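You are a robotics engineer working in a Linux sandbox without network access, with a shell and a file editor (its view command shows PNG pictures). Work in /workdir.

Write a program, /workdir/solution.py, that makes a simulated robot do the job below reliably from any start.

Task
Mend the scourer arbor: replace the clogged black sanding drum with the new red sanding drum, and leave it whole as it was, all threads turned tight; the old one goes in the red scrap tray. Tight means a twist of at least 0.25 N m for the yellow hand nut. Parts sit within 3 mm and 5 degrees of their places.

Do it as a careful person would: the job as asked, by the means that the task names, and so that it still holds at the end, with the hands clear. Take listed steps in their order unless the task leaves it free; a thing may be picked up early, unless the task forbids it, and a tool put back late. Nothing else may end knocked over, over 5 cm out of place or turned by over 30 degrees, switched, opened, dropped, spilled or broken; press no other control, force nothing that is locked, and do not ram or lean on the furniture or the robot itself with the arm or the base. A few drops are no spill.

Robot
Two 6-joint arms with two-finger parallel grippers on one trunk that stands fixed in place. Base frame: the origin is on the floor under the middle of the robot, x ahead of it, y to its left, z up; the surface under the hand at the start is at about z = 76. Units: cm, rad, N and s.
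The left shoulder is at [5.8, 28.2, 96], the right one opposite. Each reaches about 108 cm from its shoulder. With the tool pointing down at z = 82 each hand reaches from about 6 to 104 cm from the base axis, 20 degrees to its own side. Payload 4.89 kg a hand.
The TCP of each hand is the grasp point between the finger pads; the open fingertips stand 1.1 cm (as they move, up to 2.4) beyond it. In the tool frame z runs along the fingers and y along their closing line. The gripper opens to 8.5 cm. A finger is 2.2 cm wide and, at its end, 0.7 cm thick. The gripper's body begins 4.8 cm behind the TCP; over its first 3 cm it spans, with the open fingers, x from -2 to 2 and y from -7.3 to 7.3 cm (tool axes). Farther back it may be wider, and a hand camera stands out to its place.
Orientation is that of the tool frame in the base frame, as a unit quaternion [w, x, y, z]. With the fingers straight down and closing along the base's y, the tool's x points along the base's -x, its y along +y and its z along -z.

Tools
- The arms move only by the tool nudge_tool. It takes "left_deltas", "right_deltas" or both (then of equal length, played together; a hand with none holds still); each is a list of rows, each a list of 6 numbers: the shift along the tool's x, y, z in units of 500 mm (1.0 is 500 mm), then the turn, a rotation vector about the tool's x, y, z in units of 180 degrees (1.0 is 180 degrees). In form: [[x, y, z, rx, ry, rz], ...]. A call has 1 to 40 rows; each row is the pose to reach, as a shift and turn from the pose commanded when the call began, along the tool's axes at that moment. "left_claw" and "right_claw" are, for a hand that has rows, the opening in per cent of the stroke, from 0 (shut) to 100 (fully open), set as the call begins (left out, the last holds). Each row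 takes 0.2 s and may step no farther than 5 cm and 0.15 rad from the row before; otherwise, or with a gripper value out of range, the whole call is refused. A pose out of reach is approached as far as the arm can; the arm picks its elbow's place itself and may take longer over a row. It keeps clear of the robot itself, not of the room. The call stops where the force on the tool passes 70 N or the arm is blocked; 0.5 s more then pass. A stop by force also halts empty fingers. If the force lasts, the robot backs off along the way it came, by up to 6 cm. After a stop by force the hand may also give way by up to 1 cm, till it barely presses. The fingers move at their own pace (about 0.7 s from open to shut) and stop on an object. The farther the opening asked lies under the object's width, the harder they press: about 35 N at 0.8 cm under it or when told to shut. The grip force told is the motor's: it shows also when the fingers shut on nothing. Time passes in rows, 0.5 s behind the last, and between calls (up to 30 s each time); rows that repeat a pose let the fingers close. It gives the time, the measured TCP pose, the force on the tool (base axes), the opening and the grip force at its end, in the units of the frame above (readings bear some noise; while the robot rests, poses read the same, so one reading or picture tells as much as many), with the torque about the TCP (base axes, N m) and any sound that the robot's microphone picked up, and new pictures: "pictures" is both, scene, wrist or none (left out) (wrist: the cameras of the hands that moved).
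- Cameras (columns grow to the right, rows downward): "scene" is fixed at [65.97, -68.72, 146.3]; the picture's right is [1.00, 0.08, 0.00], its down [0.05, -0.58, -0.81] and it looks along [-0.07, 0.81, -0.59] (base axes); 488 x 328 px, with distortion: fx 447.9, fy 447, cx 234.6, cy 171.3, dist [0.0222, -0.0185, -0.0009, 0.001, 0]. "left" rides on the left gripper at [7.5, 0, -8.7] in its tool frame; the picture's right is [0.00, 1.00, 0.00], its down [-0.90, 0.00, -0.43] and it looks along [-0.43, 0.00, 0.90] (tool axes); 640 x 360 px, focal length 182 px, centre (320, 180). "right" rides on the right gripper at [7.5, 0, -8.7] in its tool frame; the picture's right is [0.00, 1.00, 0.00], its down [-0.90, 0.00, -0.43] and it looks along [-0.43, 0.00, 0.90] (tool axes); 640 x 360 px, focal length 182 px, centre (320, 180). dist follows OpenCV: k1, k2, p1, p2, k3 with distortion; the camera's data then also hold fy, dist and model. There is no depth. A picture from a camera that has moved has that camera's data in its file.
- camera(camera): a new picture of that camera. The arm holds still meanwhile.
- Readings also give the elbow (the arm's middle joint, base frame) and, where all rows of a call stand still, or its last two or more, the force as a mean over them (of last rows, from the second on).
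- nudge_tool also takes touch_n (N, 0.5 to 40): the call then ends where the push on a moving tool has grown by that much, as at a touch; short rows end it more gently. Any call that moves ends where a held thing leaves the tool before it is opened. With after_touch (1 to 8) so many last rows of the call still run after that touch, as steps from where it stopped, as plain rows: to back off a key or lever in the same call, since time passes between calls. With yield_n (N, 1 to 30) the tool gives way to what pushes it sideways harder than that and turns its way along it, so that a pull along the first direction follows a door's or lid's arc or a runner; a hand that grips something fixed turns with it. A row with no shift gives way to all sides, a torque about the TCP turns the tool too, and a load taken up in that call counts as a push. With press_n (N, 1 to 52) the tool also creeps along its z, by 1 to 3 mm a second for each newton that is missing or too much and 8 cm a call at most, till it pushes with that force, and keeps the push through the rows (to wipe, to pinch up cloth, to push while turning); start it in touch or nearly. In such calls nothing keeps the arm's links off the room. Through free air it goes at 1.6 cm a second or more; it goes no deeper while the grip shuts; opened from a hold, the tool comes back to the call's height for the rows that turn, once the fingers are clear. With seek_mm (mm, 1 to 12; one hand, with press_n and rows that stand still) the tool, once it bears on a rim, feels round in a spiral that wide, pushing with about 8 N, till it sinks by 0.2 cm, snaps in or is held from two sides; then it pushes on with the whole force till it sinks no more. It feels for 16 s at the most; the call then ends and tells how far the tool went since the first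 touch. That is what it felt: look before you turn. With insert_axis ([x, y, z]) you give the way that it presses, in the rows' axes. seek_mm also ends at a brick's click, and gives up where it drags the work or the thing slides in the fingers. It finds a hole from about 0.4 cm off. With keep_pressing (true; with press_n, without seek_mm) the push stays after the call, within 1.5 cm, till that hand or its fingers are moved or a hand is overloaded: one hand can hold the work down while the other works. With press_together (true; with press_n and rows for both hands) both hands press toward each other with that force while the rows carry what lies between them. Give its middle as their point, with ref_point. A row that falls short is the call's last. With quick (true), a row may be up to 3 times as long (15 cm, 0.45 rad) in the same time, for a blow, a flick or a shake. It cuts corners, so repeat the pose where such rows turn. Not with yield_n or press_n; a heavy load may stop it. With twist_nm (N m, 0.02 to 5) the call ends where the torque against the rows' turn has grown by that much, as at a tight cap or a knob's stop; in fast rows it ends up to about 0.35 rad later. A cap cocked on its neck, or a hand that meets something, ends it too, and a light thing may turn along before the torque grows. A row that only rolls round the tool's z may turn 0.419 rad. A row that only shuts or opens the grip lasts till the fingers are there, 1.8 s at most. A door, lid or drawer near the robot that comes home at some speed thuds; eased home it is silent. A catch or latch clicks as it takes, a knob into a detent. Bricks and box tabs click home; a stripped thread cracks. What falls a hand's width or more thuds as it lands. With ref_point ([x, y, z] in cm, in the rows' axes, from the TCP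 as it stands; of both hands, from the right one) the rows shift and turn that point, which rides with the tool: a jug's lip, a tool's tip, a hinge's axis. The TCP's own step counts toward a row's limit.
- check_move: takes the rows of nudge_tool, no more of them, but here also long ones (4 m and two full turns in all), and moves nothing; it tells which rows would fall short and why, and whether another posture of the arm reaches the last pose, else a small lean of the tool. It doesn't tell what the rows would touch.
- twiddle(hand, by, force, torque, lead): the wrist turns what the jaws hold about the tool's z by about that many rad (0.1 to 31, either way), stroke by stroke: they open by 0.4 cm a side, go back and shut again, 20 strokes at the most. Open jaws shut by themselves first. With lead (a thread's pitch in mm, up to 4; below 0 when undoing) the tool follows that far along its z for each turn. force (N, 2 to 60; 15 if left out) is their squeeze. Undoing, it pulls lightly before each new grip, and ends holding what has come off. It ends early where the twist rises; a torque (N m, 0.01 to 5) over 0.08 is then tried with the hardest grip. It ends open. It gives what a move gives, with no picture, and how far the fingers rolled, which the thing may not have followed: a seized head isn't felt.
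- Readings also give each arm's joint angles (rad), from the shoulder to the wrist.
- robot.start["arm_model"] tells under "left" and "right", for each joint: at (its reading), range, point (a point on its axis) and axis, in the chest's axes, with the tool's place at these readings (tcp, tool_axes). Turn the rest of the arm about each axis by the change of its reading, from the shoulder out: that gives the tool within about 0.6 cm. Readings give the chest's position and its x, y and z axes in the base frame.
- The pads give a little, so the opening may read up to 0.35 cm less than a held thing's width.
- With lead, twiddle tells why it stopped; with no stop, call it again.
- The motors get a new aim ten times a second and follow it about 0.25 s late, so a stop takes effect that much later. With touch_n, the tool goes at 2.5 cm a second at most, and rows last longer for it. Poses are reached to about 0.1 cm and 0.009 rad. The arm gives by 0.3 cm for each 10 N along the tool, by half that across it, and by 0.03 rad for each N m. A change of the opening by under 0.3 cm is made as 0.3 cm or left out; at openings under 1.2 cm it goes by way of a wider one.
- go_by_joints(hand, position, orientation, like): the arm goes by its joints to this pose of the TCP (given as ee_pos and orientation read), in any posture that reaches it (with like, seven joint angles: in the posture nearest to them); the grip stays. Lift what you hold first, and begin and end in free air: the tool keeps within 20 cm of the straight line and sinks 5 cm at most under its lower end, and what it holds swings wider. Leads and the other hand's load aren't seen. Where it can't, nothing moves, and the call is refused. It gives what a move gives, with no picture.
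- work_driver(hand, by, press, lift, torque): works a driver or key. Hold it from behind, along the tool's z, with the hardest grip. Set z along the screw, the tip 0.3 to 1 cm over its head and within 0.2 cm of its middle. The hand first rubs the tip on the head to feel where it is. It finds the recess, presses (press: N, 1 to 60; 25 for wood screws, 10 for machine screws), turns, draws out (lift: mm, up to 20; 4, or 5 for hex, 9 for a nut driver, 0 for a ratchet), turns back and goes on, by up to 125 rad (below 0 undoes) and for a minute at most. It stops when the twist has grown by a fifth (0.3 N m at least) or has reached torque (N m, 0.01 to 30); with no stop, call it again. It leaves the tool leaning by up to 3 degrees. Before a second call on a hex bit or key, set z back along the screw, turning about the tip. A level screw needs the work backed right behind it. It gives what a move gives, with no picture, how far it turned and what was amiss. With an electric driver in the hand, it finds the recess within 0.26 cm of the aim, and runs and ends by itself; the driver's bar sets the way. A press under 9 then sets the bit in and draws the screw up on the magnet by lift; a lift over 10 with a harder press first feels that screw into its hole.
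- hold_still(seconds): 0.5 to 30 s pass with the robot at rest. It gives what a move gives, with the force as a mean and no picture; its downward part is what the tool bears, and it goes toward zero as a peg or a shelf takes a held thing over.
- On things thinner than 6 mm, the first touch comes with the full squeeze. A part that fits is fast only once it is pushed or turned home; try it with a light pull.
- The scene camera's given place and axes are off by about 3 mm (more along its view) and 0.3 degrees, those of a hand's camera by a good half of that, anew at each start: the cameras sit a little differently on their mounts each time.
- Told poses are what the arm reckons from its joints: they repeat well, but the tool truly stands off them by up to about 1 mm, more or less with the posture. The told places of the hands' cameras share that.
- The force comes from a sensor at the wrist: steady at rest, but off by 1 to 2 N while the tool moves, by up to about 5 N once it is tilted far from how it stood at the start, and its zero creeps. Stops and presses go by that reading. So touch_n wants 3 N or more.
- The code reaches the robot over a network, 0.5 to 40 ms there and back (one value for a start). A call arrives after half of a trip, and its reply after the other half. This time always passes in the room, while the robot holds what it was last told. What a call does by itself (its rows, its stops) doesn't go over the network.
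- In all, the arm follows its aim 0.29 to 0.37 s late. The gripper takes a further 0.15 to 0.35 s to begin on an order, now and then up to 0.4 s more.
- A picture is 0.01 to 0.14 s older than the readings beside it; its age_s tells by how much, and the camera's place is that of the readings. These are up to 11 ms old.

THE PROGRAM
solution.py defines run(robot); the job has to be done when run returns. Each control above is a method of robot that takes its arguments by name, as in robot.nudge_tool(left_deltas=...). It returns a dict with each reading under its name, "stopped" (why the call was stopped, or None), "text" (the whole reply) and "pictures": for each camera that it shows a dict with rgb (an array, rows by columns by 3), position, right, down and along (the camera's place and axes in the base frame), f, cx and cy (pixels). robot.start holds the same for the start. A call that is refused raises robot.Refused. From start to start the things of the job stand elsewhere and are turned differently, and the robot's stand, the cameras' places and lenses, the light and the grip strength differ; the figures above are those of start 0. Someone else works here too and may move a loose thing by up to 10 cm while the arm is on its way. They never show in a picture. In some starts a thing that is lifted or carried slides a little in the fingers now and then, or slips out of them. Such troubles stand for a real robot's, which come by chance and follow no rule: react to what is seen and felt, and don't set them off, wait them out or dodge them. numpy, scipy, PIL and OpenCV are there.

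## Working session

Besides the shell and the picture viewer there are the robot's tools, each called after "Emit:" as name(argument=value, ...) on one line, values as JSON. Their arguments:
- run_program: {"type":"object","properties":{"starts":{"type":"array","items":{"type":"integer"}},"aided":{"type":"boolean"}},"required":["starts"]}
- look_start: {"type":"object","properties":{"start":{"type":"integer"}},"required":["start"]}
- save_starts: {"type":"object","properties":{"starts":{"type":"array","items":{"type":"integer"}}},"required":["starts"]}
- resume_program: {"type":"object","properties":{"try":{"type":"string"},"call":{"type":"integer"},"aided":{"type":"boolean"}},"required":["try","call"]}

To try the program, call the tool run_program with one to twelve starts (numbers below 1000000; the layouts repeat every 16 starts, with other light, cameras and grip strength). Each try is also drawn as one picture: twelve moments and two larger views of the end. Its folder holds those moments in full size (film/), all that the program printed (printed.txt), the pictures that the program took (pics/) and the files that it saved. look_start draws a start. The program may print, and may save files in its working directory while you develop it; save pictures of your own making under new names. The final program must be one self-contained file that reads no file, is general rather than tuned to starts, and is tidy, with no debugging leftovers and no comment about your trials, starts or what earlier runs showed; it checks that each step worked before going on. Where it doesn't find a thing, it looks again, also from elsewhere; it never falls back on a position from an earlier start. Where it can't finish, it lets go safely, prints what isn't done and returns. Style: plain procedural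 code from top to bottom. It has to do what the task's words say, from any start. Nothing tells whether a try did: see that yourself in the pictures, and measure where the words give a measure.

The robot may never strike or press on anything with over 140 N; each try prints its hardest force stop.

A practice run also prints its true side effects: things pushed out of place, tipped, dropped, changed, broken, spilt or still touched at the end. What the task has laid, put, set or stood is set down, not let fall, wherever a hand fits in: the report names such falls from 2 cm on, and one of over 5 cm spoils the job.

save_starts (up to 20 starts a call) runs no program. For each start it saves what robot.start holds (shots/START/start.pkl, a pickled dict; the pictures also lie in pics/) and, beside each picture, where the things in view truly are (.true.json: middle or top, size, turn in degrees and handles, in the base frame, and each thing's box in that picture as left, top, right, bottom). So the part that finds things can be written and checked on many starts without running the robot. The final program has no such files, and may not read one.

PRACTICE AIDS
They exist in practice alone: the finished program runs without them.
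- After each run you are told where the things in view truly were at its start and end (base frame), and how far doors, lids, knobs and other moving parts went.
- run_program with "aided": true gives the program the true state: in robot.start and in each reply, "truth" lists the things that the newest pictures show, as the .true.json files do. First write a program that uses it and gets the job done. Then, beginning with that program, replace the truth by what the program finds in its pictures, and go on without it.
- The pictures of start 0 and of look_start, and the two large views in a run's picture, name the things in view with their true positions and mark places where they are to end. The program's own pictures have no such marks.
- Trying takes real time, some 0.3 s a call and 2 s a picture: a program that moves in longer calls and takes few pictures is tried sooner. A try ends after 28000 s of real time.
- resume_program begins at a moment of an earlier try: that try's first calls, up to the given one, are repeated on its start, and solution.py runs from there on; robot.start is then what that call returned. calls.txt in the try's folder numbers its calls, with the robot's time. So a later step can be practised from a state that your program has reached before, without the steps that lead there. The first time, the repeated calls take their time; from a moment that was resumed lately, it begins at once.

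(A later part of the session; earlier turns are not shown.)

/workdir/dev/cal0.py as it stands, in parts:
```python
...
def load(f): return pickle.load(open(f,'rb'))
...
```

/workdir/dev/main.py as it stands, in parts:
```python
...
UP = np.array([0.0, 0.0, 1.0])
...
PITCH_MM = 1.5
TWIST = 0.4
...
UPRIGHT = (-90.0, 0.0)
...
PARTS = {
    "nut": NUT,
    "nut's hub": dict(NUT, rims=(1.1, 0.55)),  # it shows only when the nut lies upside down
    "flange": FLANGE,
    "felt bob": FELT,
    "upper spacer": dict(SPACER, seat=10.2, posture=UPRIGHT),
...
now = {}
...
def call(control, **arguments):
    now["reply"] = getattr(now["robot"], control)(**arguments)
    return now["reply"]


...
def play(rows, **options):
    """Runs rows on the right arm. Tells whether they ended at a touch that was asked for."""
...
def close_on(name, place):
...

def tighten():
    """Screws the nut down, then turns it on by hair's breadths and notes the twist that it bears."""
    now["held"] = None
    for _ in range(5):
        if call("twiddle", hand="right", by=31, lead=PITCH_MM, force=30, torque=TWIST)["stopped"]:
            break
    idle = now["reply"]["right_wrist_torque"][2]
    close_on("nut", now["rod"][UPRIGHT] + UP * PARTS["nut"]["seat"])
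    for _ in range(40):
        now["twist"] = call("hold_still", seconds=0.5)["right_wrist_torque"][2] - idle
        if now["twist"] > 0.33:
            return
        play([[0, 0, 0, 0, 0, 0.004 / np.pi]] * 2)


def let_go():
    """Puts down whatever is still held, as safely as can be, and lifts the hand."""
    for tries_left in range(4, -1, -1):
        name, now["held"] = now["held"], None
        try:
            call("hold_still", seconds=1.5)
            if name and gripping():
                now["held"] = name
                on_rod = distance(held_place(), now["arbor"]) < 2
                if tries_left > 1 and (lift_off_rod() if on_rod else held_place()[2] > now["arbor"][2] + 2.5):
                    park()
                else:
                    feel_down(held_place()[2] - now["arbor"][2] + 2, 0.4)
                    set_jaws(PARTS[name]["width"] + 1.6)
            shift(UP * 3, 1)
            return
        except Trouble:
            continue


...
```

```bash
cd /workdir && ls runs | tail -30; cat dev/stat_tight.py; for r in 028_start76 030_start93 030_start94; do echo == $r; awk '/== tighten/{f=1} f' runs/$r/trace.txt | grep -E "tighten|Tz" | sed -E 's/.*(== tighten).*/\1/; s/.*call (twiddle).*Tz ([-0-9.]+) w.*g [0-9.]+ (.*)/\1 \2 \3/; s/.*Tz ([-0-9.]+) .*/\1/' | tr '\n' ' ' | fold -w 200; echo; done
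```

```text
026_start68
026_start69
026_start70
026_start71
027_start70
028_start72
028_start73
028_start74
028_start75
028_start76
028_start77
028_start78
028_start79
028_start80
028_start81
028_start82
028_start83
029_start80
030_start84
030_start85
030_start86
030_start87
030_start88
030_start89
030_start90
030_start91
030_start92
030_start93
030_start94
030_start95
import sys,re
for r in sys.argv[1:]:
    L=open(r+'/trace.txt').read().split('\n'); on=False; out=''
    for l in L:
        if '== tighten' in l: on=True; out+='\n   T:'
        elif '== ' in l or 'survey' in l: on=False
        if on and ' call ' in l:
            tz=re.search(r'Tz (\S+) w (\S+) g (\S+)',l)
            if 'twiddle' in l: out+=f" [tw {l.split()[-1]} {'stop' if 'rose' in l else ''} idle {tz[1]}]"
            elif 'right_claw' in l: out+=f" (w{tz[2]} g{tz[3]} {tz[1]})"
            else: out+=' '+tz[1].replace('0.','.')
    print(r,out)
== 028_start76
== tighten twiddle 0.04   16.406 twiddle 0.03   15.708 twiddle 0.04 the twist at the wrist rose to the torque asked for  6.301 -0.05 -0.09 0.1 0.18 0.08 0.07 0.13 0.0 0.31 0.13 -0.04 0.32 0.0 0.17 -0.
01 0.21 0.19 0.28 0.0 0.3 0.11 0.1 0.11 0.05 0.06 0.05 0.07 0.07 0.09 0.08 0.08 0.07 0.11 0.07 0.07 0.08 0.29 -0.07 0.14 -0.12 -0.12 0.05 0.03 0.04 0.0 0.08 == tighten twiddle 0.05 the twist at the wr
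ist rose to the torque asked for  0.157 -0.05 0.23 0.15 0.28 0.39 0.17 0.05 0.03 
== 030_start93
== tighten twiddle 0.0   16.232 twiddle 0.0   15.708 twiddle 0.0 the twist at the wrist rose to the torque asked for  6.632 0.17 0.13 0.27 0.09 0.11 -0.06 0.12 0.2 -0.06 0.34 0.13 0.11 0.31 -0.09 0.05
 -0.02 0.28 -0.01 -0.19 0.2 -0.05 0.09 0.16 -0.22 0.2 -0.17 -0.27 0.2 0.17 -0.09 -0.18 0.02 -0.11 0.04 0.02 -0.04 0.08 0.08 -0.17 -0.15 -0.05 0.0 0.0 -0.01 0.0 -0.03 == tighten twiddle -0.01 the twist
 at the wrist rose to the torque asked for  0.14 -0.06 0.16 0.15 0.1 0.15 -0.01 0.01 0.22 0.11 0.21 0.26 0.37 -0.01 -0.01 
== 030_start94
== tighten twiddle 0.02   16.232 twiddle 0.01   15.708 twiddle 0.0 the twist at the wrist rose to the torque asked for  6.702 0.12 0.05 0.28 0.06 0.02 -0.15 -0.01 0.03 -0.22 0.01 0.17 -0.09 0.09 -0.2 
-0.13 0.21 -0.05 0.05 -0.05 0.03 0.03 0.01 0.0 0.04 0.04 0.1 0.05 0.14 0.07 -0.17 -0.2 0.09 0.03 -0.05 -0.16 -0.07 -0.24 -0.19 0.07 -0.16 -0.14 0.0 0.01 0.0 0.1 0.13 == tighten twiddle 0.0 the twist a
t the wrist rose to the torque asked for  0.0 0.0 0.2 0.22 0.23 0.05 0.18 0.16 0.17 0.11 0.14 0.05 0.12 0.19 0.13 0.18 0.13 -0.03 0.06 0.03 0.17 -0.02 0.27 0.09 0.12 0.12 0.11 -0.07 0.11 0.04 0.2 0.06
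 0.3 -0.03 -0.17 0.15 -0.1 0.16 -0.07 -0.11 0.18 -0.02 0.0 0.01 0.01 0.1 0.0 == tighten twiddle -0.01 the twist at the wrist rose to the torque asked for  0.0 -0.08 0.15 0.23 0.14 0.24 0.12 0.01 0.34 
0.12 0.22 0.1 0.23 0.15 0.12 0.15 0.4 0.39 -0.03 0.11 0.11 0.08 0.34 -0.03 0.13 -0.04 0.08 0.2 0.37 0.06 0.1 -0.07 0.1 0.28 0.0 0.12 -0.13 0.08 0.24 0.0 0.16 -0.11 -0.01 0.0 0.0 -0.04 -0.01 == tighten
 twiddle -0.01 the twist at the wrist rose to the torque asked for  0.401 -0.1 -0.08 -0.06 0.31 -0.17 -0.22 -0.07 -0.18 0.04 0.0 0.0 
```

```bash
cd /workdir && ls runs/030_start90 | head -20; grep -nE "^ *[0-9]+ (arbor|survey|==)|parking_spot|left the tool|heard" runs/030_start90/trace.txt | cut -c1-260 | tail -50; cat runs/030_start90/printed.txt
```

```text
calls.txt
film
film.png
p001.pkl
p002.pkl
p003.pkl
p004.pkl
p005.pkl
p006.pkl
p007.pkl
p008.pkl
p009.pkl
p010.pkl
p011.pkl
p012.pkl
p013.pkl
p014.pkl
p015.pkl
p016.pkl
p017.pkl
134:   396    parking_spot (blue drum {45.0}) -> ([  4. -20.   0.] -90.00)
135:   396 == set_down ([  4. -20.   0.] (-90.00 45.00) 1.60 0.90)
145:   415 survey blue drum rod None tray [-9.87 25.37  0.  ] {'new drum': (-5.4, -22.5), 'nut': (-2.9, -12.9), 'flange': (-12.1, -9.2), 'felt bob': (-11.1, 9.7), 'upper spacer': (-15.0, 1.1), 'blue drum': (3.9, -19.9)} 
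148:   416 survey lower spacer rod [0.  0.  6.3] tray [-9.87 25.37  0.  ] {'new drum': (-5.4, -22.5), 'nut': (-2.9, -12.9), 'flange': (-11.7, -8.8), 'felt bob': (-10.7, 9.7), 'upper spacer': (-15.0, 1.1), 'blue drum': (3.9, -19.9)} 
149:   416 == take_off (lower spacer)
150:   416 == grip_on_rod (lower spacer)
155:   431 == lift_off_rod ()
156:   436    parking_spot (lower spacer {45.0}) -> ([-2. 14.  0.] -120.00)
157:   436 == set_down ([-2. 14.  0.] (-120.00 45.00) 1.60 0.90)
167:   457 survey lower spacer rod None tray [-9.87 25.37  0.  ] {'new drum': (-5.4, -22.5), 'nut': (-2.9, -12.9), 'flange': (-12.1, -9.2), 'felt bob': (-11.1, 9.7), 'upper spacer': (-15.0, 1.1), 'blue drum': (3.9, -19.9), 'lower spacer': (-2.0, 14.0)} 
170:   458 survey old drum rod [0.   0.   3.55] tray [-9.87 25.37  0.  ] {'new drum': (-5.4, -22.5), 'nut': (-2.9, -12.9), 'flange': (-12.1, -9.2), 'felt bob': (-11.1, 9.7), 'upper spacer': (-15.0, 0.8), 'blue drum': (3.9, -19.9), 'lower spacer': (-2.0, 13.7)}
171:   458 == take_off (old drum)
172:   458 == grip_on_rod (old drum)
177:   474 == lift_off_rod ()
178:   482 == scrap ()
180:   484 == set_down ([-9.87 25.37  0.4 ] (-90.00 45.00) 0.80 1.20)
190:   502 survey old drum rod None tray [-9.87 25.37  0.  ] {'new drum': (-5.4, -22.5), 'nut': (-2.9, -12.9), 'flange': (-12.1, -9.2), 'felt bob': (-10.7, 9.7), 'upper spacer': (-15.0, 0.8), 'blue drum': (3.9, -19.9), 'lower spacer': (-2.0, 13.7), 'old drum':
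192:   503 survey new drum rod None tray [-9.87 25.37  0.  ] {'new drum': (-5.4, -22.5), 'nut': (-2.9, -12.9), 'flange': (-11.7, -8.8), 'felt bob': (-11.1, 9.7), 'upper spacer': (-15.0, 0.8), 'blue drum': (3.9, -19.9), 'lower spacer': (-2.0, 13.7), 'old drum':
193:   503 == put_on (new drum)
194:   503 == take_off (new drum)
195:   503 == gather (new drum)
202:   524    parking_spot (new drum {0.0, 45.0}) -> ([-11. -19.   0.] -90.00)
203:   524 == set_down ([-11. -19.   0.] (-90.00 0.00) 1.60 0.90)
213:   541 survey new drum rod None tray [-9.87 25.37  0.  ] {'nut': (-2.9, -12.9), 'flange': (-12.1, -9.2), 'felt bob': (-11.1, 9.7), 'upper spacer': (-15.0, 0.8), 'blue drum': (3.9, -19.9), 'lower spacer': (-2.0, 13.7), 'old drum': (-10.0, 24.9), 'new drum':
214:   541 == put_on (new drum)
215:   541 == hover_over (new drum (-90.00 45.00))
219:   547 == pick (new drum [-11.04 -19.01   0.  ] (-90.00 45.00))
225:   555 == aim_at_rod (new drum)
232:   560 == thread_on (new drum)
244:   592 survey new drum rod [0.  0.  3.4] tray [-9.87 25.37  0.  ] {'nut': (-2.9, -12.9), 'flange': (-12.1, -8.8), 'felt bob': (-11.1, 9.7), 'upper spacer': (-15.0, 1.1), 'blue drum': (3.5, -19.9), 'lower spacer': (-2.0, 13.7), 'old drum': (-10.0, 24.9)} 
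246:   593 survey lower spacer rod None tray [-9.87 25.37  0.  ] {'nut': (-2.9, -12.9), 'flange': (-12.1, -9.2), 'felt bob': (-11.1, 9.7), 'upper spacer': (-15.0, 1.1), 'blue drum': (3.9, -19.9), 'lower spacer': (-2.0, 13.7), 'old drum': (-10.0, 24.9)} 
247:   593 == put_on (lower spacer)
248:   593 == hover_over (lower spacer (-120.00 45.00))
251:   602 == let_go ()
254:   613 survey lower spacer rod None tray [-9.87 25.37  0.  ] {'nut': (-2.9, -12.9), 'flange': (-12.1, -9.2), 'felt bob': (-10.7, 9.7), 'upper spacer': (-15.0, 0.8), 'blue drum': (3.9, -19.9), 'lower spacer': (3.7, 9.0), 'old drum': (-10.0, 24.9)} 
255:   613 == put_on (lower spacer)
256:   613 == take_off (lower spacer)
257:   613 == gather (lower spacer)
264:   635    parking_spot (lower spacer {0.0, 45.0}) -> ([ -6. -22.   0.] -90.00)
265:   635 == set_down ([ -6. -22.   0.] (-90.00 0.00) 1.60 0.90)
275:   655 survey lower spacer rod None tray [-9.87 25.37  0.  ] {'nut': (-3.3, -12.9), 'flange': (-11.7, -9.2), 'felt bob': (-11.1, 9.7), 'upper spacer': (-15.0, 1.1), 'blue drum': (3.9, -19.9), 'old drum': (-10.0, 24.9), 'lower spacer': (-6.1, -21.8)} 
276:   655 == put_on (lower spacer)
277:   655 == hover_over (lower spacer (-90.00 45.00))
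281:   662 == pick (lower spacer [ -6.1  -21.87   0.  ] (-90.00 45.00))
287:   669 == aim_at_rod (lower spacer)
288:   671    call nudge_tool [] [ -6.09 -22.73  21.44] F [0.8, 0.2, -1.7] Tz 0.14 w 2.24 g 0.1 stopped in row 7 (right hand): the held thing left the tool; the commanded pose is now the measured one ['heard: thud'] 
289:   673    call hold_still ['seconds'] [ -6.08 -22.72  21.43] F [0.74, 0.25, -1.51] Tz 0.17 w 2.24 g 0.0  ['heard: thud, thud'] 
290:   673 == let_go ()
304:   693 survey lower spacer rod None tray [-9.62 25.37  0.  ] {'nut': (-2.9, -12.9), 'flange': (-12.1, -9.2), 'felt bob': (-11.1, 9.7), 'upper spacer': (-15.0, 1.1), 'blue drum': (3.9, -19.9), 'old drum': (-10.0, 24.9)} 
305:   693 == let_go ()
The lower spacer: it is not where it was seen. Looking again.
The lower spacer: it slipped out of the fingers. Looking again.
Stopped: the lower spacer was not found. Not done: fit the lower spacer; fit the blue drum; fit the upper spacer; fit the felt bob; fit the flange; fit the nut; see that the old drum is in the tray.
```

```bash
cd /workdir && python3 - <<'E'
import pickle,glob,numpy as np
fs=sorted(glob.glob('runs/030_start90/p*.pkl'))
d=pickle.load(open(fs[-8],'rb'))
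n=d['now']; print(n['arbor'])
inl=n['inland']
np.set_printoptions(linewidth=220,precision=0,suppress=True)
print('cols y -40..40 step 4; rows x -32..24 step 4')
for x in range(-32,25,4): print(f'{x:4d}', inl[60+x,20:101:4].astype(int))
E
grep -h "left the tool" runs/0[12][0-9]_start*/trace.txt runs/030_start*/trace.txt | cut -c1-75 | head -70
```

```text
[65.94132567 -1.02344425 75.91551415]
cols y -40..40 step 4; rows x -32..24 step 4
 -32 [0 0 0 0 0 0 0 0 0 0 0 0 0 0 0 0 0 0 0 0 0]
 -28 [0 0 0 0 0 0 0 0 0 0 0 0 0 0 0 0 0 0 0 0 0]
 -24 [0 0 0 0 0 0 0 0 0 0 0 0 0 0 0 0 0 0 0 0 0]
 -20 [0 0 0 1 1 1 1 1 1 1 1 1 0 0 0 0 0 0 0 0 0]
 -16 [0 3 4 4 5 4 5 5 5 5 5 5 4 4 3 1 1 1 1 0 0]
 -12 [0 3 7 8 9 8 8 9 9 9 9 8 8 7 3 0 0 0 0 0 0]
  -8 [ 0  3  7 11 13 12 12 13 13 13 13 12 11  7  3  0  0  0  0  0  0]
  -4 [ 0  3  7 11 15 16 16 17 17 17 17 15 11  7  3  1  1  1  1  0  0]
   0 [ 0  3  7 11 15 15 15 15 15 15 15 15 12  9  6  5  5  5  4  0  0]
   4 [ 0  3  7 11 11 11 11 11 11 11 11 11 10  7  5  2  3  5  4  0  0]
   8 [0 3 7 7 7 7 7 7 7 7 7 7 7 5 2 0 0 2 4 0 0]
  12 [0 2 3 3 3 3 3 3 3 3 3 3 3 2 0 0 0 0 1 0 0]
  16 [0 0 0 0 0 0 0 0 0 0 0 0 0 0 0 0 0 0 0 0 0]
  20 [0 0 0 0 0 0 0 0 0 0 0 0 0 0 0 0 0 0 0 0 0]
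  24 [0 0 0 0 0 0 0 0 0 0 0 0 0 0 0 0 0 0 0 0 0]
   871    call nudge_tool ['press_n', 'seek_mm', 'insert_axis'] [ 0.14 -0.1
   817    call nudge_tool ['press_n', 'seek_mm', 'insert_axis'] [-0.05  0.5
   827    call nudge_tool ['press_n', 'seek_mm', 'insert_axis'] [-0.08  0.6
   335    call nudge_tool ['touch_n'] [-0.07  0.05 16.37] F [-0.2, 0.7, -1.
   341    call nudge_tool ['touch_n'] [ 0.09  0.04 15.  ] F [1.0, 0.6, -0.4
   820    call nudge_tool ['press_n', 'seek_mm', 'insert_axis'] [ 0.08 -0.2
   596    call nudge_tool [] [ -2.96 -11.3   21.57] F [0.4, 1.8, 2.5] Tz 0.
   270    call nudge_tool ['touch_n'] [-7.98 -7.99  4.32] F [0.1, 0.2, 2.2]
   692    call nudge_tool [] [-8.48  3.53  4.37] F [0.7, 1.7, 0.6] Tz -0.06
   542    call nudge_tool [] [  5.21 -23.02   4.05] F [0.7, -0.1, -0.6] Tz 
   330    call nudge_tool ['right_claw'] [ 3.02 -8.57  3.6 ] F [0.05, -0.32
   785    call nudge_tool ['press_n', 'seek_mm', 'insert_axis'] [ 0.02  0.0
   375    call nudge_tool [] [ 1.99 15.1  14.63] F [-0.1, -0.3, -0.3] Tz 0.
   303    call nudge_tool [] [ -9.16 -10.32   6.14] F [0.5, -3.5, -1.3] Tz 
   671    call nudge_tool ['right_claw'] [ -5.26 -29.43   2.19] F [-0.07, -
   707    call nudge_tool ['right_claw'] [ -7.96 -21.59   2.53] F [-1.58, 1
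   810    call nudge_tool ['right_claw'] [  8.71 -12.6    2.59] F [-1.86, 2
   949    call nudge_tool ['right_claw'] [-11.    10.07   2.23] F [-0.3, -0
   972    call nudge_tool [] [  0.06 -14.99  21.31] F [0.3, -0.1, 0.4] Tz -
   268    call nudge_tool [] [ -9.04 -11.9   21.39] F [0.6, 0.1, 0.4] Tz 0.
   326    call nudge_tool ['right_claw'] [-0.09  0.07 13.76] F [0.0, 0.74, 
   655    call nudge_tool ['right_claw'] [-3.37 13.31  2.68] F [-0.51, 0.24
   386    call nudge_tool [] [-12.01  -3.97   7.07] F [-0.2, 0.9, -0.3] Tz 
   806    call nudge_tool ['press_n', 'seek_mm', 'insert_axis'] [ 0.14  0.1
   776    call nudge_tool ['press_n', 'seek_mm', 'insert_axis'] [ 0.05 -0.1
   250    call nudge_tool [] [-5.74 -7.01 21.31] F [-0.1, -0.1, -0.5] Tz 0.
   998    call nudge_tool [] [11.66 10.41  5.31] F [0.8, -0.1, -0.1] Tz -0.
   851    call nudge_tool ['press_n', 'seek_mm', 'insert_axis'] [-0.01 -0.0
   848    call nudge_tool [] [ -2.95 -14.95  20.03] F [1.5, 0.0, -0.4] Tz -
  1004    call nudge_tool ['press_n', 'seek_mm', 'insert_axis'] [ 0.06 -0.5
   714    call nudge_tool [] [-10.01 -10.08  12.18] F [-0.6, 0.9, 0.3] Tz 0
   339    call nudge_tool [] [-11.64   1.7    8.21] F [0.2, 1.3, 0.1] Tz 0.
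   836    call nudge_tool [] [-10.44   0.08  20.69] F [-2.0, 0.5, 0.8] Tz -
   992    call nudge_tool ['press_n', 'seek_mm', 'insert_axis'] [-0.01 -0.1
   669    call nudge_tool [] [-9.65 -5.25 21.47] F [0.6, 0.5, -0.6] Tz 0.0 
   647    call nudge_tool [] [-14.83  -0.68  16.35] F [-1.8, 0.6, 0.3] Tz -
   795    call nudge_tool ['press_n', 'seek_mm', 'insert_axis'] [-0.12  0.3
   824    call nudge_tool [] [-10.78 -10.02  16.38] F [0.1, -0.4, 1.0] Tz -
   254    call nudge_tool [] [ -5.97 -14.02   7.79] F [0.4, -0.4, 0.0] Tz -
   781    call nudge_tool ['press_n', 'seek_mm', 'insert_axis'] [-0.1  -0.2
   768    call nudge_tool ['press_n', 'seek_mm', 'insert_axis'] [-0.12 -0.3
   295    call nudge_tool [] [-11.02 -10.03  18.28] F [0.5, 0.3, 0.0] Tz 0.
   327    call nudge_tool ['right_claw'] [ 0.07  0.15 13.81] F [1.75, -0.05
   544    call nudge_tool ['right_claw'] [ -5.18 -29.26   2.25] F [0.02, -0
   358    call nudge_tool ['touch_n'] [-0.02  0.03 15.92] F [0.3, 0.2, -0.9
   575    call nudge_tool [] [  4.03 -22.92  15.11] F [1.3, 1.5, -3.6] Tz 0
   792    call nudge_tool ['press_n', 'seek_mm', 'insert_axis'] [ 0.06  0.0
   324    call nudge_tool ['right_claw'] [ 0.03  0.05 13.7 ] F [0.67, 0.05,
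   724    call nudge_tool ['press_n', 'seek_mm', 'insert_axis'] [-0.1   0. 
   250    call nudge_tool ['touch_n'] [ -1.9  -15.02   4.35] F [-0.9, -0.1,
   702    call nudge_tool ['press_n', 'seek_mm', 'insert_axis'] [-0.05  0.3
   289    call nudge_tool ['touch_n'] [-0.05 -0.02 19.26] F [0.1, -0.7, -0.
   396    call nudge_tool [] [-13.97  -1.9   19.05] F [-1.7, 0.7, 1.2] Tz -
   853    call nudge_tool ['press_n', 'seek_mm', 'insert_axis'] [ 0.11  0.1
   293    call nudge_tool ['touch_n'] [-0.09  0.03 19.71] F [-0.1, 0.8, -0.
   845    call nudge_tool ['press_n', 'seek_mm', 'insert_axis'] [ 0.14 -0.3
   516    call nudge_tool ['right_claw'] [-11.02 -13.07   2.51] F [1.55, -2
   562    call nudge_tool ['press_n', 'seek_mm', 'insert_axis'] [ 0.03 -0.3
   712    call nudge_tool ['press_n', 'seek_mm', 'insert_axis'] [-0.03 -0.5
   789    call nudge_tool ['press_n', 'seek_mm', 'insert_axis'] [ 0.06  0.1
   813    call nudge_tool ['press_n', 'seek_mm', 'insert_axis'] [ 0.08  0.0
   331    call nudge_tool [] [-13.94  -4.05   6.88] F [0.2, -0.5, 0.7] Tz -
   671    call nudge_tool [] [ -6.09 -22.73  21.44] F [0.8, 0.2, -1.7] Tz 0
   368    call nudge_tool [] [-10.98  10.11  21.05] F [-0.2, -0.3, 0.8] Tz 
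   526    call nudge_tool ['right_claw'] [  6.65 -25.1    2.21] F [0.2, -0.
   719    call nudge_tool [] [-9.14  8.49 17.16] F [-0.1, 0.9, 0.0] Tz 0.0 
```

View /workdir/runs/030_start90/film.png

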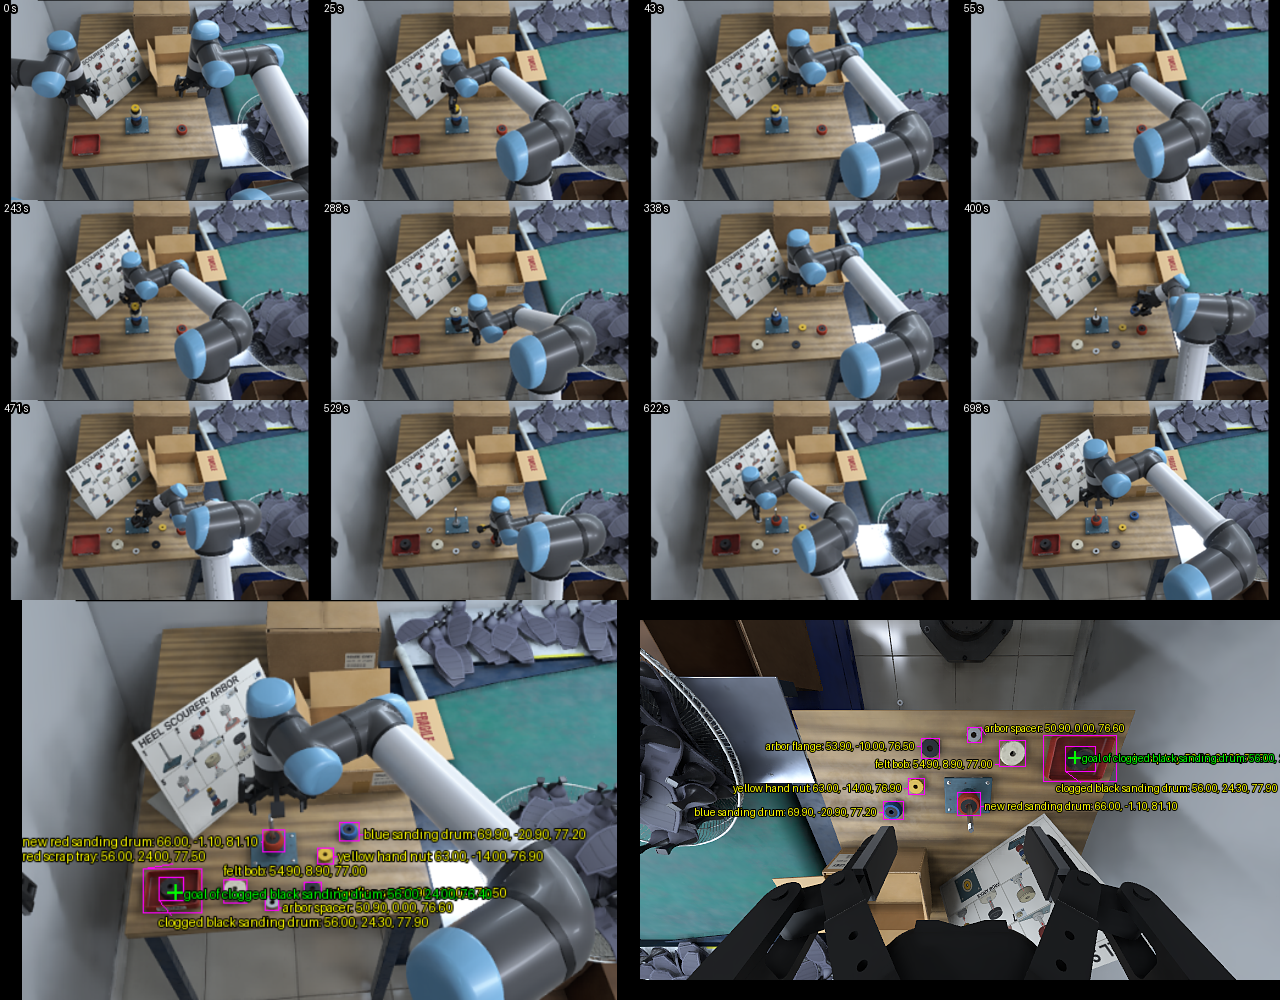

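```bash
cd /workdir && python3 - <<'E'
s=open('dev/main.py').read()
old=s[s.index('def tighten():'):s.index('def let_go():')]
new='''def tighten():
    """Screws the nut down, then turns it on by hair's breadths and notes the greatest twist that it bears."""
    now["held"], now["twist"] = None, 0.0
    for _ in range(5):
        if call("twiddle", hand="right", by=31, lead=PITCH_MM, force=30, torque=TWIST)["stopped"]:
            break
    idle = now["reply"]["right_wrist_torque"][2]
    close_on("nut", now["rod"][UPRIGHT] + UP * PARTS["nut"]["seat"])
    for _ in range(40):
        play([[0, 0, 0, 0, 0, 0.004 / np.pi]] * 2)
        turning = now["reply"]["right_wrist_torque"][2]
        resting = call("hold_still", seconds=0.5)["right_wrist_torque"][2]
        now["twist"] = max(now["twist"], turning - idle, resting - idle)
        if now["twist"] > 0.33:
            return


'''
s=s.replace(old,new)
open('dev/main.py','w').write(s)
E
cp dev/main.py dev/main_v6.py; cp dev/main.py solution.py; python3 -c "import solution; print('ok')"; awk 'length>120' solution.py; grep -nE "open\(|pickle|truth|start[0-9]" solution.py; wc -l solution.py
```

```text
ok
1062 solution.py
```

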